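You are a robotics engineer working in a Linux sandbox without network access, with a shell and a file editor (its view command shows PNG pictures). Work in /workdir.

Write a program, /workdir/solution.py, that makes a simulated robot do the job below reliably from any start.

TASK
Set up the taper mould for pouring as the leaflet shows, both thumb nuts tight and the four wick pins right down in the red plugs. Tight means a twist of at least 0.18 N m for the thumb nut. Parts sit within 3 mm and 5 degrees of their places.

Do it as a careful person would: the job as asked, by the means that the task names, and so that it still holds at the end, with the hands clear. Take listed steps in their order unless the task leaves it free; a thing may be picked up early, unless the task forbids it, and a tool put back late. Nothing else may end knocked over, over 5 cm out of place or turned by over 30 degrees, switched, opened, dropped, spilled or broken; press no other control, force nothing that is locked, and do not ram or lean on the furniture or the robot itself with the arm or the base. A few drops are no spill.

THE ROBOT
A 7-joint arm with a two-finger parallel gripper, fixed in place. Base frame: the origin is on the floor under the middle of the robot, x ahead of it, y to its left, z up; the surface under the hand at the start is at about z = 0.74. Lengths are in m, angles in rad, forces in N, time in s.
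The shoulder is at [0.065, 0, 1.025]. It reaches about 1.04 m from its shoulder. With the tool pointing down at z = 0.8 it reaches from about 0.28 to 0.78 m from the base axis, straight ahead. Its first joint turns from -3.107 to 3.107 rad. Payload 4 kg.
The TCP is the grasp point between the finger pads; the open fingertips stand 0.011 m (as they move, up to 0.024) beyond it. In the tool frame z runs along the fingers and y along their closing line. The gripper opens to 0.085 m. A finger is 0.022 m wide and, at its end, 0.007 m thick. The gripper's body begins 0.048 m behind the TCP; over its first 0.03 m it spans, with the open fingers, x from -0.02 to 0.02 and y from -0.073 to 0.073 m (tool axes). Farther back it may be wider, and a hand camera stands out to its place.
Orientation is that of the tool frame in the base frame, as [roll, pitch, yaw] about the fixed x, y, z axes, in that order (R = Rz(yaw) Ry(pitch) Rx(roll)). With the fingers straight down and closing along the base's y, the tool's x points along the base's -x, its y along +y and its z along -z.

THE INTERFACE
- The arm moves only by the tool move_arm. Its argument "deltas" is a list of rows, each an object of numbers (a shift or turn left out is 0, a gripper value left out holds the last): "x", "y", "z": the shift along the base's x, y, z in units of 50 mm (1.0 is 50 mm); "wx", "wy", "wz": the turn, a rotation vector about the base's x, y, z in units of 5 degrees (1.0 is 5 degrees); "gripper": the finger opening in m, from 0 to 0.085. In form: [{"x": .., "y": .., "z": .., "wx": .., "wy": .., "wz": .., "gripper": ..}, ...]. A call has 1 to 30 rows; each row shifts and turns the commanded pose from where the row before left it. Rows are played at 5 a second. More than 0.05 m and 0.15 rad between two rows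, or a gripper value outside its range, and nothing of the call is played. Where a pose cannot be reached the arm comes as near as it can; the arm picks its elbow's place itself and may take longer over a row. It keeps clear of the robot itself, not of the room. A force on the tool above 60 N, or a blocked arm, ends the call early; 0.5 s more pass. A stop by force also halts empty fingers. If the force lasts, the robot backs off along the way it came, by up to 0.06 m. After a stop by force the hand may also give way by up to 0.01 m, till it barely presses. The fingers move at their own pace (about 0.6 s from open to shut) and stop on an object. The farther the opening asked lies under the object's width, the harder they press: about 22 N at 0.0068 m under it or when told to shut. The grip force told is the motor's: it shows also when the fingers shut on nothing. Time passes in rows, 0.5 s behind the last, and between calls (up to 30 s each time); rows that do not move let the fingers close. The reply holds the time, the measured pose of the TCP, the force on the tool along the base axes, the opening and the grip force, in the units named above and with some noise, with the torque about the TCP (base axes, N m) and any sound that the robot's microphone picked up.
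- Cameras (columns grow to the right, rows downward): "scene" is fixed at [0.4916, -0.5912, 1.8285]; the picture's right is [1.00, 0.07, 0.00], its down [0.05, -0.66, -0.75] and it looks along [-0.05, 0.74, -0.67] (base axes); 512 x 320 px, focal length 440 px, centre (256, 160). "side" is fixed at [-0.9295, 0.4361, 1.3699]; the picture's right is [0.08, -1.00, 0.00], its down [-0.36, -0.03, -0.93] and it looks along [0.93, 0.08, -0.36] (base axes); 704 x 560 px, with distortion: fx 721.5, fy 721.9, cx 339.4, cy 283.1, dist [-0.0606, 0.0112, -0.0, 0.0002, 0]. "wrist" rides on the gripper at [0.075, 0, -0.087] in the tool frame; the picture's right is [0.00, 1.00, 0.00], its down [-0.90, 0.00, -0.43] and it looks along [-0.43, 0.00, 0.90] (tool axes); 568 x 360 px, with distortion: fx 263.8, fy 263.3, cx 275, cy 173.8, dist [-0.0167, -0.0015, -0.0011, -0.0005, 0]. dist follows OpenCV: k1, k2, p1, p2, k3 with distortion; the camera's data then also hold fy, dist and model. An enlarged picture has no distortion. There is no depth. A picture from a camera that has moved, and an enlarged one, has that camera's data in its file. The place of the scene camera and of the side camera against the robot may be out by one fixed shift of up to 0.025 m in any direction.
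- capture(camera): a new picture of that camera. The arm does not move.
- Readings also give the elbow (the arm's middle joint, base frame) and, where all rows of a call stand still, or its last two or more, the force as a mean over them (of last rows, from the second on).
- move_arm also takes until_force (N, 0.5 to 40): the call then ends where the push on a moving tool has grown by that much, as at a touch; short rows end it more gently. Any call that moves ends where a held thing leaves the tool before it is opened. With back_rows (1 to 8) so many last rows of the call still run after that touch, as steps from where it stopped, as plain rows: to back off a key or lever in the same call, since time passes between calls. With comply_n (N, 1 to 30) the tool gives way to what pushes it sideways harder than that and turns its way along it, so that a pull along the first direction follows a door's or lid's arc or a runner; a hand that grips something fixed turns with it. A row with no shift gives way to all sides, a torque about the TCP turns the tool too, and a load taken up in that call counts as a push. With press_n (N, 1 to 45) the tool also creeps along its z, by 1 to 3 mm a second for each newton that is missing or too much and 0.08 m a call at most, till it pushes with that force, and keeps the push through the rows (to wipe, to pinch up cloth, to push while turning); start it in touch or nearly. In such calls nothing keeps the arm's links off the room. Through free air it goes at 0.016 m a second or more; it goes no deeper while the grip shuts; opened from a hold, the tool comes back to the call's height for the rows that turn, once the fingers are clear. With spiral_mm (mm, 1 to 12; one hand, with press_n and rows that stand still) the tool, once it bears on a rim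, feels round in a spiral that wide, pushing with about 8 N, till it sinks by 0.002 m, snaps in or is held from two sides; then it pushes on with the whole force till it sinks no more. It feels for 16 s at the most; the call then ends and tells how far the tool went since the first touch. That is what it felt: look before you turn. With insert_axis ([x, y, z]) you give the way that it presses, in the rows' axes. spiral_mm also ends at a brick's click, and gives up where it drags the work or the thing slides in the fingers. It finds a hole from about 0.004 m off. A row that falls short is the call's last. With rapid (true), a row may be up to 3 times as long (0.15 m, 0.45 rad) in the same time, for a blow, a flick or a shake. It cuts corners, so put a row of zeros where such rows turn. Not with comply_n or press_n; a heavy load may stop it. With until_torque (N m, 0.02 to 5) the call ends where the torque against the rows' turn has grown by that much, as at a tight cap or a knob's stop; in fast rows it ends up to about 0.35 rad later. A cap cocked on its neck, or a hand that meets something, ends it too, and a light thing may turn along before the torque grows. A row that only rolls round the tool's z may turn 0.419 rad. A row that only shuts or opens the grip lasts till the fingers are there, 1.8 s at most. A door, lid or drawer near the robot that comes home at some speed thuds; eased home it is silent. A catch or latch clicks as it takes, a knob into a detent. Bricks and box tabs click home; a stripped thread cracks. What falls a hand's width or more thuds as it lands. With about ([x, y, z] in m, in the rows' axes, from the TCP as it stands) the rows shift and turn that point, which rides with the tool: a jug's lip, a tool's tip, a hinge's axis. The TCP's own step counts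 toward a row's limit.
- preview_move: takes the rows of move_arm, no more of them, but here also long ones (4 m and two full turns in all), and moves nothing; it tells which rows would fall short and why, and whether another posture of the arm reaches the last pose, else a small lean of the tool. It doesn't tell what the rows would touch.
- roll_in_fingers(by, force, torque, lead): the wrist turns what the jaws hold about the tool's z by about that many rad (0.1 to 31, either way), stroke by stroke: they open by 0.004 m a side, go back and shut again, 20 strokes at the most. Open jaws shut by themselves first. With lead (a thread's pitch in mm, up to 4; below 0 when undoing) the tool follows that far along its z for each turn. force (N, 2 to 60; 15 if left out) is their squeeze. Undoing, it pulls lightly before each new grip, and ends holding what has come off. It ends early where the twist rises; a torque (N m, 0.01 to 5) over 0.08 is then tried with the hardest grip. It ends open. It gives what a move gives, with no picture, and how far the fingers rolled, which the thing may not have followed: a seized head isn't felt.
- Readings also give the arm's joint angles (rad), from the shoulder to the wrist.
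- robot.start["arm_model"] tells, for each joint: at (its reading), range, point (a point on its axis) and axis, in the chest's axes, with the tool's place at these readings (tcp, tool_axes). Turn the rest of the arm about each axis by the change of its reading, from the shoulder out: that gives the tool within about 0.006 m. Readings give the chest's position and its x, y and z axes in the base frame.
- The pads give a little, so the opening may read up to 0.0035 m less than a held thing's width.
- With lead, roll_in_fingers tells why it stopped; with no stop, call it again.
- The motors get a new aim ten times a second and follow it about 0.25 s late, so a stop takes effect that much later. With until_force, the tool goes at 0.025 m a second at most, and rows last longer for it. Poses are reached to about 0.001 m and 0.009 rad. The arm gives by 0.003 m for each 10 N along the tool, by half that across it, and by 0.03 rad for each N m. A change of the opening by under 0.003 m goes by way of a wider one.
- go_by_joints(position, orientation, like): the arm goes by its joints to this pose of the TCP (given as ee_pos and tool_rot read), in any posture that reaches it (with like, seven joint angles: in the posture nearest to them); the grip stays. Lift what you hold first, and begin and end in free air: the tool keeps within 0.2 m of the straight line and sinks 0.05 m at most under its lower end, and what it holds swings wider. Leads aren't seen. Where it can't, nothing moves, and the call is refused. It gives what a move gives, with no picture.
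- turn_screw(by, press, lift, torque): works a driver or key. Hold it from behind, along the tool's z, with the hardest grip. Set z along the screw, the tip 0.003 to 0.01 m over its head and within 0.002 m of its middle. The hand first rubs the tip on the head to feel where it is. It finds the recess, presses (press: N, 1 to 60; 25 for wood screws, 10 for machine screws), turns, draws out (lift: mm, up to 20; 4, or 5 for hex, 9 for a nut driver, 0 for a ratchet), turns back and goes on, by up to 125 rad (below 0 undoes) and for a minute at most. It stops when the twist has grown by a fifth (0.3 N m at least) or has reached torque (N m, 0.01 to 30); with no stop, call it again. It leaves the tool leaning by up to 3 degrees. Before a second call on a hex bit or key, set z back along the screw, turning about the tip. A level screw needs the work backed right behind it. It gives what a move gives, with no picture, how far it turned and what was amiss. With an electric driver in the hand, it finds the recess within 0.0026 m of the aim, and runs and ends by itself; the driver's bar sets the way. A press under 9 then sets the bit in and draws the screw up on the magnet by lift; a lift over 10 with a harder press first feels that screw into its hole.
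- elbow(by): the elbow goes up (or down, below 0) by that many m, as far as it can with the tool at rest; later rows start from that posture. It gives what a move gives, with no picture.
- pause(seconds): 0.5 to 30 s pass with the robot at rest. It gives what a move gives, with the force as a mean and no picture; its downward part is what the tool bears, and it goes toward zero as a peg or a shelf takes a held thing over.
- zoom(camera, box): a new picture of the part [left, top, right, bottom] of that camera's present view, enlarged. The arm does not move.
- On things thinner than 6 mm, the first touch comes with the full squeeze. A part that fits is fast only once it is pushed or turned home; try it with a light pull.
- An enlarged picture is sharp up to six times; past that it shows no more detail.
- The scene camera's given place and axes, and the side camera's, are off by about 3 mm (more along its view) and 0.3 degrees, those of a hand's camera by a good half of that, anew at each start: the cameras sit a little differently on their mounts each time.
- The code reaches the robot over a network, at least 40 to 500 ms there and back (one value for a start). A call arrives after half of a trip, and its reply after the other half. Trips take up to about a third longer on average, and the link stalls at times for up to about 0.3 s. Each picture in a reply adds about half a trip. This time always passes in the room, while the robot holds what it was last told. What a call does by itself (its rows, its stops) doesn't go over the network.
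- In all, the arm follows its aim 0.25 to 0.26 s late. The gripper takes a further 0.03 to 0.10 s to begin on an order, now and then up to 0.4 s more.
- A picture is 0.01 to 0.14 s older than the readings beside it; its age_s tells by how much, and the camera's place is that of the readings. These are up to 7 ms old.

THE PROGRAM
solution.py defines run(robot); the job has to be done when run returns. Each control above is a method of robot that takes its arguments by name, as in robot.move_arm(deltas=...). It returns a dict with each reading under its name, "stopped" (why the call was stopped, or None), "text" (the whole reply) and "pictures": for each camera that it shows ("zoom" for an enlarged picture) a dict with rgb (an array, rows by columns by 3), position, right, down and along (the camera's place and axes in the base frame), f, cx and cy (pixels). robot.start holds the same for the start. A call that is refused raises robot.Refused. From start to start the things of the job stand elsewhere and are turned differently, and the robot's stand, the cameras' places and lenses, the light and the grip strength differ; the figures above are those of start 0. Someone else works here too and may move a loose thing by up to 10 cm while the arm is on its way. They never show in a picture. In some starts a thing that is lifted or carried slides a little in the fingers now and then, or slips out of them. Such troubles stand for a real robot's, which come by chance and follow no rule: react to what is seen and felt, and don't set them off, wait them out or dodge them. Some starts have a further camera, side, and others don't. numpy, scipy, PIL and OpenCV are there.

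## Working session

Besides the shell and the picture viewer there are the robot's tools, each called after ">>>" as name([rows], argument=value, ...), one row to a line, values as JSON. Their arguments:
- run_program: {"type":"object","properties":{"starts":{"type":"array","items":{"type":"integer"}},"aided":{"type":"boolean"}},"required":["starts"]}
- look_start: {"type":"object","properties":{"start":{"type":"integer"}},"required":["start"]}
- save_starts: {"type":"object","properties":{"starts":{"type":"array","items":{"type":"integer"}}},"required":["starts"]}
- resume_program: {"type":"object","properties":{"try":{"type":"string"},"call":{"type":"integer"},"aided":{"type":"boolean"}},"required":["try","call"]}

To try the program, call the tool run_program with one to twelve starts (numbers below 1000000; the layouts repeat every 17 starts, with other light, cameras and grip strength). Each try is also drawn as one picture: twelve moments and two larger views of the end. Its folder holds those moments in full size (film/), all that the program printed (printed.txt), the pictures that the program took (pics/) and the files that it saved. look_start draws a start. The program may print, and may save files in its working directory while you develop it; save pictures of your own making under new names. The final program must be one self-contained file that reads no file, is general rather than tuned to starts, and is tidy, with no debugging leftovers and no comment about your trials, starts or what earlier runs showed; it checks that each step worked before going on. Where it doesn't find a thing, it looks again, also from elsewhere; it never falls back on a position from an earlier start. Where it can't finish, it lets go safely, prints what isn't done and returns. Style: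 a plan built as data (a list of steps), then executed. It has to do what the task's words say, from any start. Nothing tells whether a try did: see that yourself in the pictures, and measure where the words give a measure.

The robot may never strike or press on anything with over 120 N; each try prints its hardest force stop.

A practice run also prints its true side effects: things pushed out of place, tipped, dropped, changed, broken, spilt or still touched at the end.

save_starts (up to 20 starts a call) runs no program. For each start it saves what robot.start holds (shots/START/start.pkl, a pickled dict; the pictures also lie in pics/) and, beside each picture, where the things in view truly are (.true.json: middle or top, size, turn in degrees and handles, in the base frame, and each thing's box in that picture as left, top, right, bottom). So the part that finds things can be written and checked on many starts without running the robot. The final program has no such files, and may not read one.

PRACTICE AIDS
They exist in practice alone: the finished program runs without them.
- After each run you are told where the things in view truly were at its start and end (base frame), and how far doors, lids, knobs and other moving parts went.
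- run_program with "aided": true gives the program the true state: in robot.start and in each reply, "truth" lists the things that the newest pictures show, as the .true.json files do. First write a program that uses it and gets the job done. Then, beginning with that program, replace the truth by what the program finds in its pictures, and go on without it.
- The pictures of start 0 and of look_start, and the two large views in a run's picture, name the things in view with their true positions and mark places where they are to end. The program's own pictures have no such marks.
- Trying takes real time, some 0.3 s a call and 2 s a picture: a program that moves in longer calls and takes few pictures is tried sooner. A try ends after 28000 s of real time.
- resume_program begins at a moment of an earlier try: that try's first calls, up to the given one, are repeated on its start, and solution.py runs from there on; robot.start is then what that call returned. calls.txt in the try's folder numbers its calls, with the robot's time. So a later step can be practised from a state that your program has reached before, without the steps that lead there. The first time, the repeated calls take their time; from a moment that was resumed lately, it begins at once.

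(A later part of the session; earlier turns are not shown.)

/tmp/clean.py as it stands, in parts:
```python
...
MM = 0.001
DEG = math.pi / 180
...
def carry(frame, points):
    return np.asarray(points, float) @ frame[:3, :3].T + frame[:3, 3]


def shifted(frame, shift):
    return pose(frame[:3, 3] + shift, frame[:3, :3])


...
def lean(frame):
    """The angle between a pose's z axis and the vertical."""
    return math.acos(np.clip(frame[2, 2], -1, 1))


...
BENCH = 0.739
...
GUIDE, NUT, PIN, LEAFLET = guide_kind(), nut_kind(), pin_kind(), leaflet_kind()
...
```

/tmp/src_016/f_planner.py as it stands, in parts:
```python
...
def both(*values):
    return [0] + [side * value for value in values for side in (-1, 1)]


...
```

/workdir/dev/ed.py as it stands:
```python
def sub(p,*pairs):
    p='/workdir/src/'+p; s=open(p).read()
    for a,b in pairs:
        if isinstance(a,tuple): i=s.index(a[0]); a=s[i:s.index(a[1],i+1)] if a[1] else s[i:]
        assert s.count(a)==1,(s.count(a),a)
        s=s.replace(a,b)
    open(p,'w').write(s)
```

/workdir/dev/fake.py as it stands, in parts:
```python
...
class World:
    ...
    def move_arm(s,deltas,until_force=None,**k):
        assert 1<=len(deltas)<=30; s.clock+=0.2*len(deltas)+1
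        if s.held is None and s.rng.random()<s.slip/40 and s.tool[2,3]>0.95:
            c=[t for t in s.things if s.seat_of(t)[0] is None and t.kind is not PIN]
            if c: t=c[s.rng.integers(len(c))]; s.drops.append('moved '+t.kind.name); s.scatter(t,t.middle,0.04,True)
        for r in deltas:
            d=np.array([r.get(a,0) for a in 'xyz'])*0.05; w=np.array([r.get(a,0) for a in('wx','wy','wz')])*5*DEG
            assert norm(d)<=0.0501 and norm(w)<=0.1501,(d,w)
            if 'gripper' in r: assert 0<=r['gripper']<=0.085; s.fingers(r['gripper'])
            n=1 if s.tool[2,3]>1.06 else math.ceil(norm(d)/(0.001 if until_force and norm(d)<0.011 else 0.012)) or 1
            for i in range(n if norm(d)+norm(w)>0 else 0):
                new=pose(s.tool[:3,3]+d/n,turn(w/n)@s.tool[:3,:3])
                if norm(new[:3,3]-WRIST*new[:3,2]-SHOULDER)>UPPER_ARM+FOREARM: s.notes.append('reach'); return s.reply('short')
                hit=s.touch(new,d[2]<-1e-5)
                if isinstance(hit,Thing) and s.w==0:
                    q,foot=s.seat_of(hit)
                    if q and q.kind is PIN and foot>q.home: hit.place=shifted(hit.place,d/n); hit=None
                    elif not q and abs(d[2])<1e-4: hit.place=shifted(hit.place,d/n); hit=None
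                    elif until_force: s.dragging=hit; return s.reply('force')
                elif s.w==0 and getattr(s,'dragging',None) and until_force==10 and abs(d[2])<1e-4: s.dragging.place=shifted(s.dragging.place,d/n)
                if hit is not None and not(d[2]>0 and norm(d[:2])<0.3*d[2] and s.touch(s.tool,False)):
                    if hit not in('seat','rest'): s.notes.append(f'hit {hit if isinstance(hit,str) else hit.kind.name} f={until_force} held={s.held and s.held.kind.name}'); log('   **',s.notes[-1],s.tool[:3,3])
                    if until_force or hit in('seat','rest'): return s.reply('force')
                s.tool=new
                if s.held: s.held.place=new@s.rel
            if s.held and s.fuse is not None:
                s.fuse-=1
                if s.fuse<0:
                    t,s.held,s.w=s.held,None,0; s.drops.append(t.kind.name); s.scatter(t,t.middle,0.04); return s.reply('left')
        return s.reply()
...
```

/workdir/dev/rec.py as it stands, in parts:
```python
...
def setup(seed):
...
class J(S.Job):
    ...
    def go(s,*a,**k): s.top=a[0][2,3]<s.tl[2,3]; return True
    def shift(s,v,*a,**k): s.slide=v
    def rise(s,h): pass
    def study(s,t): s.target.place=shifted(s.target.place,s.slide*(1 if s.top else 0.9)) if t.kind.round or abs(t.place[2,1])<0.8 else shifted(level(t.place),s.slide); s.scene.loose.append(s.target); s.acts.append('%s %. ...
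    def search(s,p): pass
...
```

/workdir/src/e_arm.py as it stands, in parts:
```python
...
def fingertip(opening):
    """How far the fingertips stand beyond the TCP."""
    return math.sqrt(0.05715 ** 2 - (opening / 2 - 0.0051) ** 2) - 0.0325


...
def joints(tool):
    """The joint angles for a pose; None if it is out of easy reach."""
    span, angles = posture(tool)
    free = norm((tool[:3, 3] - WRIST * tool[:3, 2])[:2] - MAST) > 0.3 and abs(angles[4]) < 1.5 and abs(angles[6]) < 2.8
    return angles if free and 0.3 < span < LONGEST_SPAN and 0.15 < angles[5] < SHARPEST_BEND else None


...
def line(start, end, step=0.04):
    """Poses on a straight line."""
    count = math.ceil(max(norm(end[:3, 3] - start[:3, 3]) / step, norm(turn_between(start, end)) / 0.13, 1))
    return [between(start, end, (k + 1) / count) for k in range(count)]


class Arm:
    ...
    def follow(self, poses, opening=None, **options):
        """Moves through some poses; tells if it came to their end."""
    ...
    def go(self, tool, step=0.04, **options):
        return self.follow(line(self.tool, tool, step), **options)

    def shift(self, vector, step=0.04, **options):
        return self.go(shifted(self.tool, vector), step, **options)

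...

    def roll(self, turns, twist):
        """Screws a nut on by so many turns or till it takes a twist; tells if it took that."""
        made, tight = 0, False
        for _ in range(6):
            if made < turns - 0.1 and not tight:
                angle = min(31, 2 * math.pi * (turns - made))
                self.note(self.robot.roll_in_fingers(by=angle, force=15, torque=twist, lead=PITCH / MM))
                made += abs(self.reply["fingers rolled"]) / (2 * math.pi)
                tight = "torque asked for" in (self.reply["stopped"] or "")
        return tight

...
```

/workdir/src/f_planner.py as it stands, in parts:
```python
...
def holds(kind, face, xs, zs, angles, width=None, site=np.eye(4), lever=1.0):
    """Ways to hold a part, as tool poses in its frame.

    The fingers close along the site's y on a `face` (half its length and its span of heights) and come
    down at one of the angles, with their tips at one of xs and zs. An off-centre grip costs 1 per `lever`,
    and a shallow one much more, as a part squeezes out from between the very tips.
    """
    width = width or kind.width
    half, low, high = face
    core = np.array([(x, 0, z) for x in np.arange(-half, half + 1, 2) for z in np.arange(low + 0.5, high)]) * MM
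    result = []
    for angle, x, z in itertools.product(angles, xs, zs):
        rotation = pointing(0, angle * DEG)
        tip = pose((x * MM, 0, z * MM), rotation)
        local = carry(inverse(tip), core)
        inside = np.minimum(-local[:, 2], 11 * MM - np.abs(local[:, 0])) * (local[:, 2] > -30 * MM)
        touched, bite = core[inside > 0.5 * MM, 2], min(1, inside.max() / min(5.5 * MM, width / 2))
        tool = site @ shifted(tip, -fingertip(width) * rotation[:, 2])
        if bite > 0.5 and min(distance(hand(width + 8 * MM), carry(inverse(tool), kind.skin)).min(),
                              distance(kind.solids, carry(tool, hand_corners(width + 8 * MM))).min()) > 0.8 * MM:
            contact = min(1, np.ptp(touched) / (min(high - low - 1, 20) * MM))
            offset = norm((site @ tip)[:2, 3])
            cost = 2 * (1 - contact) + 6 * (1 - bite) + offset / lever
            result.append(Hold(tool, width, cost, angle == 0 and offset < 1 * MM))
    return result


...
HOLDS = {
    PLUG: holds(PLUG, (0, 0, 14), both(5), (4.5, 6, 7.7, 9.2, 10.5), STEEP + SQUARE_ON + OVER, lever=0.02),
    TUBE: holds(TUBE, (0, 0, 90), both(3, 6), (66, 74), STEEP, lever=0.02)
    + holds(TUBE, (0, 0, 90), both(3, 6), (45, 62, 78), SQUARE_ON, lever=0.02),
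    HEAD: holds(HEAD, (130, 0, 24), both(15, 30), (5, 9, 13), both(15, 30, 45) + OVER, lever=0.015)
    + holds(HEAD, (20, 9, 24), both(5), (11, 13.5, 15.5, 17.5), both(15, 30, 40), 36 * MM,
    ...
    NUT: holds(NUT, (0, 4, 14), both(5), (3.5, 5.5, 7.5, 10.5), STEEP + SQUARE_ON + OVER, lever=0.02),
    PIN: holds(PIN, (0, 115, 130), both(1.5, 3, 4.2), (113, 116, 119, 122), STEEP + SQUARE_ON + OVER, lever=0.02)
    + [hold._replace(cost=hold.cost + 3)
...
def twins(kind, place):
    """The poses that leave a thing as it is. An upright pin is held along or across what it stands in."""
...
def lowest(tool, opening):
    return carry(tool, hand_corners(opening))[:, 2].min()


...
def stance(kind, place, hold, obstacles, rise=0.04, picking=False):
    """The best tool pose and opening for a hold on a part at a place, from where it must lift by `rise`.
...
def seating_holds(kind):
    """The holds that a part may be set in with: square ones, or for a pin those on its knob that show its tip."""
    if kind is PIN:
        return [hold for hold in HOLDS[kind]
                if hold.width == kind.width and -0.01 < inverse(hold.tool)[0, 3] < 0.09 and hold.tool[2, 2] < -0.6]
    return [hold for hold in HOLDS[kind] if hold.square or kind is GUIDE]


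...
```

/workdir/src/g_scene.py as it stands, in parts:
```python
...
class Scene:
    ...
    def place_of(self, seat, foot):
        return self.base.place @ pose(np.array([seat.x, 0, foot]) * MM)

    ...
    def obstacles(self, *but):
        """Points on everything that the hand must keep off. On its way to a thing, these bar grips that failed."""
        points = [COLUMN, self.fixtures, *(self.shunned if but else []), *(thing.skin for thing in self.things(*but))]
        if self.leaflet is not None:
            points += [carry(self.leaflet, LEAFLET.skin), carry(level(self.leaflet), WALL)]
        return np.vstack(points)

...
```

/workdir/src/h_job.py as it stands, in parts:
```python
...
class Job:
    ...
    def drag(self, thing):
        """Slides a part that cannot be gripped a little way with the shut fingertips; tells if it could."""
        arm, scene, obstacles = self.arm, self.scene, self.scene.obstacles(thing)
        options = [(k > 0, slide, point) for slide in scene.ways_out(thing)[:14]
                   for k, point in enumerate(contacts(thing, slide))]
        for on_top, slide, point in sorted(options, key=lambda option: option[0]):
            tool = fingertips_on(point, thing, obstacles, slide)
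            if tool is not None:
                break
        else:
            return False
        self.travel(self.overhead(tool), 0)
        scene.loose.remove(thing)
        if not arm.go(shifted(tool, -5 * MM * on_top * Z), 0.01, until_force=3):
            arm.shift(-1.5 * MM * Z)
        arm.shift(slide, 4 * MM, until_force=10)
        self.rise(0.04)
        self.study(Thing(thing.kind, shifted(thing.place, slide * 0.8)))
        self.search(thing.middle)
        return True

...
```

```bash
cd /workdir; cat > /tmp/h.py <<'E'
import sys; sys.path.insert(0,'/workdir/dev')
import rec; from rec import *
sc,seat,t=setup(int(sys.argv[1]))
obs=sc.obstacles(t)
print(t.place, seat.x)
for h in HOLDS[PIN]:
    tl=h.tool; tip=carry(tl,[0,0,fingertip(h.width)])
    ang=math.degrees(math.atan2(tl[0,2],-tl[2,2]))
    p=stance(PIN,t.place,h,obs,picking=True)
    if p.tool is not None:
        s=any(h is g for g in seating_holds(PIN))
        d=stance(PIN,sc.place_of(seat,seat.foot),h,obs,seat.depth+0.01) if s else None
        print('w%.0f'%(h.width*1e3),'ang%.0f'%ang,(tip*1e3).round(1),'cost %.1f'%h.cost,'pick %.1f'%p.cost, 'seat %.1f'%d.cost if s else '')
E
python3 /tmp/h.py 3 | head -80
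```

```text
[[-0.02 -0.87 -0.49  0.49]
 [ 0.03 -0.49  0.87 -0.27]
 [-1.00  0.00  0.04  0.74]
 [ 0.00  0.00  0.00  1.00]] -23
w12 ang-75 [ -1.50   0.00 113.00] cost 3.2 pick 0.6 
w12 ang-75 [ -1.50   0.00 116.00] cost 2.8 pick 0.6 
w12 ang-75 [ -1.50   0.00 119.00] cost 2.4 pick 0.6 
w12 ang-75 [ -1.50   0.00 122.00] cost 2.8 pick 0.6 
w12 ang75 [   1.50    0.00  113.00] cost 3.2 pick 0.6 
w12 ang75 [   1.50    0.00  116.00] cost 2.8 pick 0.6 
w12 ang75 [   1.50    0.00  119.00] cost 2.4 pick 0.6 
w12 ang75 [   1.50    0.00  122.00] cost 2.8 pick 0.6 
w12 ang-90 [ -3.00   0.00 113.00] cost 3.7 pick 0.3 
w12 ang-90 [ -3.00   0.00 116.00] cost 3.3 pick 0.3 
w12 ang-90 [ -3.00   0.00 119.00] cost 2.9 pick 0.3 
w12 ang-90 [ -3.00   0.00 122.00] cost 2.9 pick 0.3 
w12 ang-90 [ -4.20   0.00 122.00] cost 1.6 pick 0.3 
w12 ang90 [   3.00    0.00  113.00] cost 3.7 pick 0.1 
w12 ang90 [   3.00    0.00  116.00] cost 3.3 pick 0.1 
w12 ang90 [   3.00    0.00  119.00] cost 2.9 pick 0.1 
w12 ang90 [   3.00    0.00  122.00] cost 2.9 pick 0.1 
w12 ang90 [   4.20    0.00  122.00] cost 1.6 pick 0.1 
w3 ang-75 [  0.00   0.00  70.00] cost 4.2 pick 0.6 
w3 ang-75 [  0.00   0.00  90.00] cost 4.2 pick 0.6 
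w3 ang-75 [-1.00  0.00 90.00] cost 3.8 pick 0.6 
w3 ang-75 [  1.00   0.00  70.00] cost 4.6 pick 0.6 
w3 ang-75 [  1.00   0.00  90.00] cost 4.6 pick 0.6 
w3 ang75 [  0.00   0.00  70.00] cost 4.2 pick 0.5 
w3 ang75 [  0.00   0.00  90.00] cost 4.2 pick 0.5 
w3 ang75 [-1.00  0.00 70.00] cost 4.6 pick 0.5 
w3 ang75 [-1.00  0.00 90.00] cost 4.6 pick 0.5 
w3 ang75 [  1.00   0.00  90.00] cost 3.8 pick 0.5 
w3 ang-90 [-1.00  0.00 90.00] cost 5.0 pick 0.3 
w3 ang90 [  1.00   0.00  90.00] cost 5.0 pick 0.1 
```

```bash
cd /workdir; python3 - <<'E'
import sys; sys.path.insert(0,'dev')
from ed import sub
sub('f_planner.py',("both(1.5, 3, 4.2), (113","both(1.5, 3.5, 4.2), (113"),("if bite > 0.5 and","if bite > 0.4 and"))
E
python3 /tmp/h.py 3 | grep w12
```

```text
w12 ang-75 [ -1.50   0.00 113.00] cost 3.2 pick 0.6 
w12 ang-75 [ -1.50   0.00 116.00] cost 2.8 pick 0.6 
w12 ang-75 [ -1.50   0.00 119.00] cost 2.4 pick 0.6 
w12 ang-75 [ -1.50   0.00 122.00] cost 2.8 pick 0.6 
w12 ang75 [   1.50    0.00  113.00] cost 3.2 pick 0.6 
w12 ang75 [   1.50    0.00  116.00] cost 2.8 pick 0.6 
w12 ang75 [   1.50    0.00  119.00] cost 2.4 pick 0.6 
w12 ang75 [   1.50    0.00  122.00] cost 2.8 pick 0.6 
w12 ang-90 [ -3.50   0.00 113.00] cost 3.2 pick 0.3 
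w12 ang-90 [ -3.50   0.00 116.00] cost 2.8 pick 0.3 
w12 ang-90 [ -3.50   0.00 119.00] cost 2.4 pick 0.3 
w12 ang-90 [ -3.50   0.00 122.00] cost 2.4 pick 0.3 
w12 ang-90 [ -4.20   0.00 122.00] cost 1.6 pick 0.3 
w12 ang90 [   3.50    0.00  113.00] cost 3.2 pick 0.1 
w12 ang90 [   3.50    0.00  116.00] cost 2.8 pick 0.1 
w12 ang90 [   3.50    0.00  119.00] cost 2.4 pick 0.1 
w12 ang90 [   3.50    0.00  122.00] cost 2.4 pick 0.1 
w12 ang90 [   4.20    0.00  122.00] cost 1.6 pick 0.1 
```

```bash
cd /workdir; cat > /tmp/h2.py <<'E'
import sys; sys.path.insert(0,'/workdir/dev')
import rec; from rec import *
sc,seat,t=setup(int(sys.argv[1]))
obs=sc.obstacles(t)
print(t.middle-BENCH)
for h in HOLDS[PIN]:
    tl=h.tool; tip=carry(tl,[0,0,fingertip(h.width)])
    ang=math.degrees(math.atan2(tl[0,2],-tl[2,2]))
    if abs(ang-45)<1 and h.width>0.01 and tip[0]<-0.001 or abs(ang-30)<1 and tip[0]<-0.003:
        tools=twins(PIN,t.place)@h.tool
        k=np.argmin(tools[:,2,2])
        print('ang%.0f'%ang,(tip*1e3).round(1),'cost %.1f'%h.cost,'low %.2f'%((lowest(tools[k],h.width)-BENCH)*1e3),'tilt %.0f'%(180-lean(tools[k])/DEG),joints(tools[k]) is not None, stance(PIN,t.place,h,obs,picking=True).cost)
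E
python3 /tmp/h2.py 3;  python3 /tmp/h2.py 0
```

```text
[-0.31 -0.90  0.01]
ang30 [ -3.50   0.00 113.00] cost 2.0 low 0.35 tilt 58 False inf
ang30 [ -3.50   0.00 116.00] cost 2.1 low 0.47 tilt 58 False inf
ang30 [ -3.50   0.00 119.00] cost 2.6 low 0.59 tilt 58 False inf
ang30 [ -3.50   0.00 122.00] cost 3.0 low 0.71 tilt 58 False inf
ang30 [ -4.20   0.00 113.00] cost 2.8 low 1.05 tilt 58 False inf
ang30 [ -4.20   0.00 116.00] cost 2.8 low 1.17 tilt 58 False inf
ang30 [ -4.20   0.00 119.00] cost 3.3 low 1.29 tilt 58 False inf
ang30 [ -4.20   0.00 122.00] cost 3.7 low 1.41 tilt 58 False inf
ang45 [ -1.50   0.00 113.00] cost 2.0 low 0.19 tilt 43 False inf
ang45 [ -1.50   0.00 116.00] cost 2.0 low 0.31 tilt 43 False inf
ang45 [ -1.50   0.00 119.00] cost 2.3 low 0.43 tilt 43 False inf
ang45 [ -1.50   0.00 122.00] cost 2.7 low 0.55 tilt 43 False inf
ang45 [ -3.50   0.00 113.00] cost 4.2 low 2.19 tilt 43 False inf
ang45 [ -3.50   0.00 116.00] cost 4.2 low 2.31 tilt 43 False inf
ang45 [ -3.50   0.00 119.00] cost 4.2 low 2.43 tilt 43 False inf
ang45 [ -3.50   0.00 122.00] cost 4.7 low 2.55 tilt 43 False inf
ang45 [ -4.20   0.00 113.00] cost 5.0 low 2.89 tilt 43 False inf
ang45 [ -4.20   0.00 116.00] cost 5.0 low 3.01 tilt 43 False inf
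ang45 [ -4.20   0.00 119.00] cost 5.0 low 3.13 tilt 43 False inf
ang45 [ -4.20   0.00 122.00] cost 5.4 low 3.25 tilt 43 False inf
[-0.14 -0.54  0.01]
ang30 [ -3.50   0.00 113.00] cost 2.0 low 0.35 tilt 58 False inf
ang30 [ -3.50   0.00 116.00] cost 2.1 low 0.47 tilt 58 False inf
ang30 [ -3.50   0.00 119.00] cost 2.6 low 0.59 tilt 58 False inf
ang30 [ -3.50   0.00 122.00] cost 3.0 low 0.71 tilt 58 False inf
ang30 [ -4.20   0.00 113.00] cost 2.8 low 1.05 tilt 58 False inf
ang30 [ -4.20   0.00 116.00] cost 2.8 low 1.17 tilt 58 False inf
ang30 [ -4.20   0.00 119.00] cost 3.3 low 1.29 tilt 58 False inf
ang30 [ -4.20   0.00 122.00] cost 3.7 low 1.41 tilt 58 False inf
ang45 [ -1.50   0.00 113.00] cost 2.0 low 0.19 tilt 43 False inf
ang45 [ -1.50   0.00 116.00] cost 2.0 low 0.31 tilt 43 False inf
ang45 [ -1.50   0.00 119.00] cost 2.3 low 0.43 tilt 43 False inf
ang45 [ -1.50   0.00 122.00] cost 2.7 low 0.55 tilt 43 False inf
ang45 [ -3.50   0.00 113.00] cost 4.2 low 2.19 tilt 43 False inf
ang45 [ -3.50   0.00 116.00] cost 4.2 low 2.31 tilt 43 False inf
ang45 [ -3.50   0.00 119.00] cost 4.2 low 2.43 tilt 43 False inf
ang45 [ -3.50   0.00 122.00] cost 4.7 low 2.55 tilt 43 False inf
ang45 [ -4.20   0.00 113.00] cost 5.0 low 2.89 tilt 43 False inf
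ang45 [ -4.20   0.00 116.00] cost 5.0 low 3.01 tilt 43 False inf
ang45 [ -4.20   0.00 119.00] cost 5.0 low 3.13 tilt 43 False inf
ang45 [ -4.20   0.00 122.00] cost 5.4 low 3.25 tilt 43 False inf
```

```bash
cd /workdir; export OMP_NUM_THREADS=1 OPENBLAS_NUM_THREADS=1; (timeout 560 python3 dev/rec.py 0-200 > /tmp/rec_a.txt 2>&1 &) ; timeout 560 python3 dev/rec.py 200-400 > /tmp/rec_b.txt 2>&1; cat /tmp/rec_a.txt /tmp/rec_b.txt | cut -c1-2 | sort | uniq -c; grep -h -v ^OK /tmp/rec_a.txt /tmp/rec_b.txt | cut -c1-300; grep -h "drag" /tmp/rec_a.txt /tmp/rec_b.txt | cut -c1-250
```

```text
      3 FA
    150 OK
FAIL the nut cannot be gripped 217 L13 nut l90 at [405.0, -182.0, 770.0] r389 cpu53 []
FAIL the nut cannot be gripped 242 L4 nut l0 at [483.0, 440.0, 766.0] r611 cpu93 []
FAIL the nut cannot be gripped 249 L11 nut l90 at [273.0, 593.0, 770.0] r630 cpu51 []
OK 10 L10 pin l88 at [426.0, -209.0, 746.0] r422 cpu27 ['drag 70 p45', 'take pin 1.8 2/0 w12', 'down l90', 'take pin 13.8 45/45 w12']
OK 55 L4 pin l88 at [560.0, 326.0, 746.0] r597 cpu16 ['drag 70 p15', 'take pin 1.9 2/0 w12', 'down l90', 'take pin 13.8 45/45 w12']
OK 80 L12 pin l88 at [596.0, -100.0, 746.0] r545 cpu16 ['drag 70 p15', 'take pin 1.8 2/0 w12', 'down l90', 'take pin 13.9 45/45 w12']
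OK 82 L14 nut l90 at [492.0, 297.0, 752.0] r524 cpu18 ['drag 70 p45', 'take nut 1.0 0/0 w26', 'down l90', 'take nut 13.9 33/60 w26', 'down l0', 'take nut 0.0 0/0 w26']
OK 224 L3 pin l88 at [532.0, -10.0, 746.0] r472 cpu20 ['drag 70 p45', 'take pin 6.4 2/0 w3', 'down l90', 'take pin 13.9 45/45 w12']
OK 229 L8 head l90 at [535.0, 152.0, 763.0] r499 cpu17 ['drag 40 p0', 'take head 2.7 0/0 w48', 'down l0', 'take head 0.3 0/0 w48']
OK 238 L0 nut l90 at [304.0, 294.0, 770.0] r383 cpu19 ['drag 70 p45', 'take nut 10.5 33/60 w26', 'down l0', 'take nut 0.0 0/0 w26']
```

```bash
cd /workdir; grep -n "bite >" src/f_planner.py; export OMP_NUM_THREADS=1 OPENBLAS_NUM_THREADS=1; (nohup python3 dev/fake.py 0,2,4,6,8,10,12,14,16 7 0.1 > /tmp/fk_a.txt 2>&1 &) ; (nohup python3 dev/fake.py 1,3,5,7,9,11,13,15 7 0.1 > /tmp/fk_b.txt 2>&1 &); sleep 570; cat /tmp/fk_a.txt /tmp/fk_b.txt | cut -c1-400
```

```text
29:        if bite > 0.4 and min(distance(hand(width + 8 * MM), carry(inverse(tool), kind.skin)).min(),
L0 s7 OK sim 1291 calls 510 cpu 170 {'recover': 1, 'stage': 1} ['plug'] [] []
L2 s7 OK sim 1473 calls 589 cpu 197 {'recover': 2, 'stage': 3} ['plug', 'nut'] [] []
L1 s7 OK sim 1927 calls 770 cpu 261 {'stage': 7, 'recover': 5} ['tube', 'pin', 'pin', 'pin', 'pin'] ['hit bench f=3 held=None', 'hit bench f=3 held=None'] []
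L3 s7 OK sim 1213 calls 476 cpu 146 {'stage': 2} [] [] []
```

```bash
cd /workdir; grep -n "drag\|^>\|!!" runs/025_start141/trace.txt | sed -n 1,140p | cut -c1-160 | tail -70; grep -n "#32[0-9] " runs/025_start141/trace.txt | cut -c1-220
```

```text
94:> look_in_hand
102:> let_go
105:> check_seat ('plug', -23)
107:> place ('plug', 23)
108:> fetch ('plug', 23)
109:> take ('plug', [463.0, 431.0, 745.0], 0) cost 2.8 tilt 0/0 open 47
123:> approach ('plug', 23)
125:> check_mould
127:> set_in ('plug', 23)
128:> look_in_hand
132:> look_in_hand
137:> let_go
140:> check_seat ('plug', 23)
142:> place ('plug', -69)
143:> fetch ('plug', -69)
144:> take ('plug', [399.0, 386.0, 745.0], 0) cost 2.8 tilt 0/0 open 47
157:> approach ('plug', -69)
160:> check_mould
162:> set_in ('plug', -69)
163:> look_in_hand
168:> look_in_hand
176:> let_go
179:> check_seat ('plug', -69)
181:> place ('plug', 69)
182:> fetch ('plug', 69)
183:> stage ('plug', [577.0, 551.0, 746.0], 0)
184:> take ('plug', [577.0, 551.0, 746.0], 0) cost 4.5 tilt 15/15 open 47
197:> set_down
202:!! Setback the plug has left the fingers
203:> recover
205:> inspect
220:> search
278:> study ('plug', [577.0, 531.0, 745.0], 1)
286:> place ('plug', 69)
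287:> fetch ('plug', 69)
288:> stage ('plug', [577.0, 530.0, 747.0], 0)
289:> drag ('plug', [577.0, 530.0, 747.0], 0)
297:> study ('plug', [521.0, 530.0, 747.0], 0)
303:> search
304:> stage ('plug', [577.0, 529.0, 746.0], 0)
305:> drag ('plug', [577.0, 529.0, 746.0], 0)
312:> study ('plug', [521.0, 529.0, 746.0], 0)
319:> search
320:> stage ('plug', [577.0, 528.0, 746.0], 1)
321:> drag ('plug', [577.0, 528.0, 746.0], 1)
328:> study ('plug', [521.0, 528.0, 746.0], 1)
334:> search
385:> study ('plug', [577.0, 527.0, 746.0], 0)
395:> stage ('plug', [577.0, 525.0, 746.0], 1)
396:> drag ('plug', [577.0, 525.0, 746.0], 1)
402:> study ('plug', [521.0, 525.0, 746.0], 1)
410:> search
411:> stage ('plug', [577.0, 526.0, 746.0], 0)
412:> drag ('plug', [577.0, 526.0, 746.0], 0)
419:> study ('plug', [521.0, 526.0, 746.0], 0)
426:> search
427:> stage ('plug', [577.0, 526.0, 746.0], 1)
428:> drag ('plug', [577.0, 526.0, 746.0], 1)
434:> study ('plug', [521.0, 526.0, 746.0], 1)
441:> search
442:> stage ('plug', [577.0, 525.0, 746.0], 1)
443:> drag ('plug', [577.0, 525.0, 746.0], 1)
449:> study ('plug', [521.0, 525.0, 746.0], 1)
456:> search
457:> stage ('plug', [577.0, 525.0, 746.0], 0)
458:> drag ('plug', [577.0, 525.0, 746.0], 0)
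465:> study ('plug', [521.0, 525.0, 746.0], 0)
472:> search
473:!! Unfinished no plug can be made ready
474:> leave
291:   #320 t762 move[18]  p [ 576.2  544.3  923.9] F [ 0.6  0.2  0.4] w0.1 j2 1.1 j3 0.5 j7 -2.2 
292:   #321 t763 elbo[0] {'by': 0.3} p [ 576.2  544.3  924.1] F [-0.7 -0.3  0.1] w0.1 j2 1.1 j3 0.5 j7 -2.2 
293:   #322 t770 move[15] {'until_force': 3} p [ 578.7  542.5  788.7] F [ 0.0 -0.3 -0.2] w0.1 j2 1.2 j3 0.5 j7 -2.1 stopped in row 15: the force on the tool changed by as much as was asked; the commanded pose now lies on
294:   #323 t771 move[2]  p [ 579.5  543.0  787.5] F [ 0.3  0.1  0.7] w0.1 j2 1.2 j3 0.5 j7 -2.1 
295:   #324 t775 move[19] {'until_force': 10} p [ 509.6  543.4  786.8] F [-0.4  0.3  0.2] w0.1 j2 1.1 j3 0.4 j7 -2.0 
296:   #325 t778 move[4] {'until_force': 20} p [ 510.1  542.3  827.2] F [ 0.0 -0.5 -0.1] w0.1 j2 1.0 j3 0.4 j7 -2.0 
298:   #326 t781 move[11]  p [ 517.6  403.8  968.1] F [ 0.0 -0.4  0.0] w85.2 j2 0.6 j3 0.3 j7 -1.6 
299:   #328 t788 move[26]  p [ 500.6  488.5  992.2] F [-0.6 -0.6 -0.1] w85.2 j2 0.8 j3 0.0 j7 0.2 
```

```bash
cd /workdir; cat dev/exp.py | head -40; cat /tmp/fk_a.txt /tmp/fk_b.txt | cut -c1-400; sed -n 318,328p runs/025_start141/calls.txt | cut -c1-200
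```

```text
# ---- experiment ----
_CT=contacts; _PICK=[0]
def contacts(thing,slide):
    c=_CT(thing,slide); return c[_PICK[0]:] if _PICK[0]>=0 else c[::-1]
def _near(j,kind,p): return min((t for t in j.scene.loose if t.kind is kind),key=lambda t:norm(t.middle-p))
def _drag(j,t,pick):
    _PICK[0]=pick; p=t.middle; s=j.scene.ways_out(t)[0]; ok=j.drag(t); t2=_near(j,t.kind,p)
    print('drag',t.kind.name,'l%.0f'%(lean(t.place)/DEG),'pick',pick,ok,'slide',(s*1e3).round(),'moved',((t2.middle-p)*1e3).round(),'l%.0f'%(lean(t2.place)/DEG)); return t2
def _put(j,t,rest,options=None):
    places=j.scene.clearings(t,rest); ob=j.scene.obstacles(t)
    for place,move in zip(places,transfers(t.kind,t.place,places,options or HOLDS[t.kind],ob)):
        if move.hold and (rest is INVERTED or j.scene.handy(t.kind,place,ob)):
            j.take(t,move); w=j.arm.width; j.set_down(move.drop.tool@inverse(move.hold.tool)); t=j.scene.loose.pop(); j.study(t); j.search(t.middle); t2=_near(j,t.kind,t.middle)
            print('put',t.kind.name,'w%.1f'%(w*1e3),'want l%.0f'%(lean(pose(rotation=rest))/DEG),'got l%.0f'%(lean(t2.place)/DEG),'off',((t2.middle-t.middle)*1e3).round()); return t2
    print('no put',t.kind.name); return t
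def work(j,done):
    j.begin(); c=np.array([0.45,0.1,0.75]); k=_slot()
    def nut():
        t=_near(j,NUT,c)
        if k==0: t=_drag(j,t,0); t=_drag(j,t,1); t=_drag(j,t,2)
        t=_put(j,t,LYING); t=_put(j,t,INVERTED); t=_put(j,t,LYING); t=_put(j,t,UPRIGHT)
    def pin():
        t=_put(j,_near(j,PIN,c),LYING); t=_drag(j,t,1); t=_drag(j,t,-1); t=_drag(j,t,0); t=_put(j,t,LYING,[h for h in HOLDS[PIN] if h.width<0.005])
    def plug():
        t=_put(j,_near(j,PLUG,c),UPRIGHT); t=_drag(j,t,1); t=_put(j,t,LYING); t=_drag(j,t,1); t=_drag(j,t,0)
    def tube():
        t=_put(j,_near(j,TUBE,c),LYING); t=_drag(j,t,1); t=_drag(j,t,0)
    for f in [(nut,),(pin,),(plug,tube),(nut,pin)][k]:
        try: f()
        except Setback as e: print('setback',f.__name__,e); j.recover()
    done.update(PLAN)
L0 s7 OK sim 1291 calls 510 cpu 170 {'recover': 1, 'stage': 1} ['plug'] [] []
L2 s7 OK sim 1473 calls 589 cpu 197 {'recover': 2, 'stage': 3} ['plug', 'nut'] [] []
L4 s7 OK sim 1512 calls 608 cpu 209 {'recover': 2, 'stage': 4} ['plug', 'guide'] ['hit bench f=5 held=plug'] []
L1 s7 OK sim 1927 calls 770 cpu 261 {'stage': 7, 'recover': 5} ['tube', 'pin', 'pin', 'pin', 'pin'] ['hit bench f=3 held=None', 'hit bench f=3 held=None'] []
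L3 s7 OK sim 1213 calls 476 cpu 146 {'stage': 2} [] [] []
318 741.8 s zoom
319 757.3 s move_arm
320 761.7 s move_arm
321 762.8 s elbow
322 769.5 s move_arm
323 770.7 s move_arm
324 775.3 s move_arm
325 778.0 s move_arm
326 781.3 s move_arm
327 781.6 s zoom
328 787.9 s move_arm
```

```bash
cd /workdir; cat > solution.py <<'E'
import numpy as np
def run(robot):
    def show(r): print(np.round(np.array(r['ee_pos'])*1e3,1), r['wrist_force'], r['stopped'], r['clock'])
    show(robot.start)
    try:
        r=robot.move_arm(deltas=[{}]*4+[{'x':-0.08}]*17+[{}], press_n=6, insert_axis=[0,0,-1], until_force=12)
    except robot.Refused as e:
        print('refused',e)
        r=robot.move_arm(deltas=[{}]*4+[{'x':-0.08}]*17+[{}], press_n=6, insert_axis=[0,0,-1])
    show(r); print(r['text'][:900])
    r=robot.move_arm(deltas=[{'z':0.3}]*6+[{}]); show(r)
    r=robot.capture(camera='wrist'); print([(t['name'],t['centre'],t.get('tilt')) for t in r.get('truth',[]) if 'plug' in t['name']])
E
```

```text
(no output)
```

>>> resume_program(try="025_start141", call=322, aided=true)

```text
start 141: the program ran to its end; ended at 740 s after 3 calls; force stops 0; side effects: none; picture: runs/026_start141/film.png
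truly, at the start (base frame, m): mould base middle [0.492, 0.159, 0.817], turned 25.0 degrees; tip plug middle [0.578, 0.549, 0.752], turned -8.0 degrees; tip plug middle [0.399, 0.386, 0.752], turned -100.0 degrees; tip plug middle [0.463, 0.429, 0.752], turned -110.0 degrees; tip plug middle [0.479, 0.347, 0.752], turned -8.0 degrees; mould tube middle [0.343, 0.404, 0.785], turned 53.0 degrees; mould tube middle [0.437, 0.548, 0.785], turned 124.0 degrees; mould tube middle [0.556, 0.488, 0.795], turned 68.0 degrees; mould tube middle [0.609, 0.432, 0.775], turned 29.0 degrees; pouring head middle [0.638, 0.445, 0.752], turned -88.0 degrees; pin guide middle [0.651, -0.155, 0.756], turned -90.0 degrees; wick pin middle [0.565, -0.059, 0.812], turned -95.0 degrees; wick pin middle [0.56, -0.109, 0.812], turned -95.0 degrees; wick pin middle [0.553, -0.157, 0.812], turned -95.0 degrees; wick pin middle [0.548, -0.207, 0.812], turned -95.0 degrees; thumb nut middle [0.349, 0.016, 0.747], turned -93.0 degrees
truly, at the end (base frame, m): mould base middle [0.492, 0.159, 0.817], turned 25.0 degrees; tip plug middle [0.491, 0.55, 0.752], turned -9.0 degrees; tip plug middle [0.429, 0.129, 0.764], turned -135.0 degrees; tip plug middle [0.512, 0.169, 0.764], turned -162.0 degrees; tip plug middle [0.471, 0.148, 0.764], turned -20.0 degrees; mould tube middle [0.343, 0.404, 0.785], turned 53.0 degrees; mould tube middle [0.437, 0.548, 0.785], turned 124.0 degrees; mould tube middle [0.556, 0.488, 0.795], turned 68.0 degrees; mould tube middle [0.609, 0.432, 0.775], turned 29.0 degrees; pouring head middle [0.638, 0.445, 0.752], turned -88.0 degrees; pin guide middle [0.651, -0.155, 0.756], turned -90.0 degrees; wick pin middle [0.565, -0.059, 0.812], turned -95.0 degrees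; wick pin middle [0.56, -0.109, 0.812], turned -95.0 degrees; wick pin middle [0.553, -0.157, 0.812], turned -95.0 degrees; wick pin middle [0.548, -0.207, 0.812], turned -95.0 degrees; thumb nut middle [0.349, 0.016, 0.747], turned -93.0 degrees
[578.8 542.5 785.3] [-0.2, 0.0, -0.3] None 732.3
[514.5 542.7 772.7] [3.8, 0.7, 6.0] None 737.5
clock: 737.5
ee_pos: [0.5145, 0.5427, 0.7727]
tool_rot: [-3.135, 0.267, -1.571]
wrist_force: [3.8, 0.7, 6.0]
moment: [-0.01, -0.02, 0.02]
gripper_width: 0.0
grip_force: 24.2
joint angles: [0.967, 1.1, 0.428, 1.011, -0.695, 0.976, -1.997]
elbow: [0.2788, 0.3075, 1.213]
joints allow a turn about the tool's z of: [1.222, -5.76]
chest position: [-0.0, -0.0003, 1.0249]
chest axes: [[1.0, 0.0, 0.0], [0.0, 1.0, 0.0001], [0.0, -0.0001, 1.0]]
[510.7 542.2 858.5] [0.4, -0.4, -0.2] None 739.7
[('tip plug', [0.491, 0.55, 0.752], 0), ('tip plug', [0.429, 0.129, 0.764], 0), ('tip plug', [0.512, 0.169, 0.764], 0), ('tip plug', [0.471, 0.148, 0.764], 0)]
```

```bash
cd /workdir; sed -i 's/press_n=6/press_n=3/g' solution.py; cat /tmp/fk_a.txt /tmp/fk_b.txt | cut -c1-300
```

```text
L0 s7 OK sim 1291 calls 510 cpu 170 {'recover': 1, 'stage': 1} ['plug'] [] []
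L2 s7 OK sim 1473 calls 589 cpu 197 {'recover': 2, 'stage': 3} ['plug', 'nut'] [] []
L4 s7 OK sim 1512 calls 608 cpu 209 {'recover': 2, 'stage': 4} ['plug', 'guide'] ['hit bench f=5 held=plug'] []
L6 s7 OK sim 1537 calls 608 cpu 222 {'recover': 2, 'stage': 4} ['plug', 'tube'] ['hit bench f=5 held=plug'] []
L8 s7 OK sim 1194 calls 464 cpu 151 {'stage': 1} [] [] []
L10 s7 OK sim 1161 calls 448 cpu 147 {} [] [] []
L12 s7 OK sim 1471 calls 585 cpu 194 {'recover': 2, 'stage': 5} ['plug', 'tube'] ['hit bench f=5 held=plug'] []
L14 s7 OK sim 1825 calls 733 cpu 262 {'stage': 7, 'recover': 4} ['tube', 'pin', 'pin', 'pin'] ['hit bench f=3 held=None', 'hit bench f=3 held=None'] []
L1 s7 OK sim 1927 calls 770 cpu 261 {'stage': 7, 'recover': 5} ['tube', 'pin', 'pin', 'pin', 'pin'] ['hit bench f=3 held=None', 'hit bench f=3 held=None'] []
L3 s7 OK sim 1213 calls 476 cpu 146 {'stage': 2} [] [] []
L5 s7 FAIL 14 sim 2378 calls 949 cpu 462 {'recover': 7, 'stage': 17, 'drag': 8} ['plug', 'plug', 'tube', 'tube', 'tube', 'head', 'pin'] ['hit bench f=5 held=plug', 'hit bench f=5 held=nut'] ['Stopping: no pin can be made ready']
L7 s7 OK sim 2110 calls 888 cpu 326 {'recover': 6, 'stage': 10} ['plug', 'nut', 'nut', 'nut', 'nut', 'moved nut'] ['hit bench f=5 held=plug', 'hit pin f=None held=tube', 'hit bench f=5 held=nut', 'hit head f=6 held=None', 'hit bench f=5 held=nut', 'hit bench f=5 held=nut'] ['thumb nut 1 on its stud:
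L9 s7 OK sim 2008 calls 809 cpu 281 {'recover': 5, 'stage': 10} ['plug', 'plug', 'plug', 'head', 'nut'] ['hit bench f=5 held=plug', 'hit bench f=5 held=plug'] []
```

>>> resume_program(try="025_start141", call=322, aided=true)

```text
start 141: the program ran to its end; ended at 740 s after 3 calls; force stops 0; side effects: none; picture: runs/027_start141/film.png
truly, at the start (base frame, m): mould base middle [0.492, 0.159, 0.817], turned 25.0 degrees; tip plug middle [0.578, 0.549, 0.752], turned -8.0 degrees; tip plug middle [0.399, 0.386, 0.752], turned -100.0 degrees; tip plug middle [0.463, 0.429, 0.752], turned -110.0 degrees; tip plug middle [0.479, 0.347, 0.752], turned -8.0 degrees; mould tube middle [0.343, 0.404, 0.785], turned 53.0 degrees; mould tube middle [0.437, 0.548, 0.785], turned 124.0 degrees; mould tube middle [0.556, 0.488, 0.795], turned 68.0 degrees; mould tube middle [0.609, 0.432, 0.775], turned 29.0 degrees; pouring head middle [0.638, 0.445, 0.752], turned -88.0 degrees; pin guide middle [0.651, -0.155, 0.756], turned -90.0 degrees; wick pin middle [0.565, -0.059, 0.812], turned -95.0 degrees; wick pin middle [0.56, -0.109, 0.812], turned -95.0 degrees; wick pin middle [0.553, -0.157, 0.812], turned -95.0 degrees; wick pin middle [0.548, -0.207, 0.812], turned -95.0 degrees; thumb nut middle [0.349, 0.016, 0.747], turned -93.0 degrees
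truly, at the end (base frame, m): mould base middle [0.492, 0.159, 0.817], turned 25.0 degrees; tip plug middle [0.492, 0.555, 0.752], turned -9.0 degrees; tip plug middle [0.429, 0.129, 0.764], turned -135.0 degrees; tip plug middle [0.512, 0.169, 0.764], turned -162.0 degrees; tip plug middle [0.471, 0.148, 0.764], turned -20.0 degrees; mould tube middle [0.343, 0.404, 0.785], turned 53.0 degrees; mould tube middle [0.437, 0.548, 0.785], turned 124.0 degrees; mould tube middle [0.556, 0.488, 0.795], turned 68.0 degrees; mould tube middle [0.609, 0.432, 0.775], turned 29.0 degrees; pouring head middle [0.638, 0.445, 0.752], turned -88.0 degrees; pin guide middle [0.651, -0.155, 0.756], turned -90.0 degrees; wick pin middle [0.565, -0.059, 0.812], turned -95.0 degrees; wick pin middle [0.56, -0.109, 0.812], turned -95.0 degrees; wick pin middle [0.553, -0.157, 0.812], turned -95.0 degrees; wick pin middle [0.548, -0.207, 0.812], turned -95.0 degrees; thumb nut middle [0.349, 0.016, 0.747], turned -93.0 degrees
[578.8 542.5 785.3] [-0.2, 0.0, -0.3] None 732.3
[510.4 543.  780.1] [2.1, -0.6, 2.5] None 737.4
clock: 737.4
ee_pos: [0.5104, 0.543, 0.7801]
tool_rot: [3.14, 0.263, -1.571]
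wrist_force: [2.1, -0.6, 2.5]
moment: [0.02, 0.04, 0.02]
gripper_width: 0.0
grip_force: 24.8
joint angles: [0.97, 1.089, 0.431, 1.009, -0.691, 0.995, -2.005]
elbow: [0.275, 0.306, 1.2144]
joints allow a turn about the tool's z of: [1.222, -5.76]
chest position: [-0.0, -0.0003, 1.0249]
chest axes: [[1.0, 0.0, 0.0], [0.0, 1.0, 0.0001], [0.0, -0.0001, 1.0]]
[510.8 541.9 870.2] [0.3, 0.1, -0.4] None 739.6
[('tip plug', [0.492, 0.555, 0.752], 0), ('tip plug', [0.429, 0.129, 0.764], 0), ('tip plug', [0.512, 0.169, 0.764], 0), ('tip plug', [0.471, 0.148, 0.764], 0)]
```

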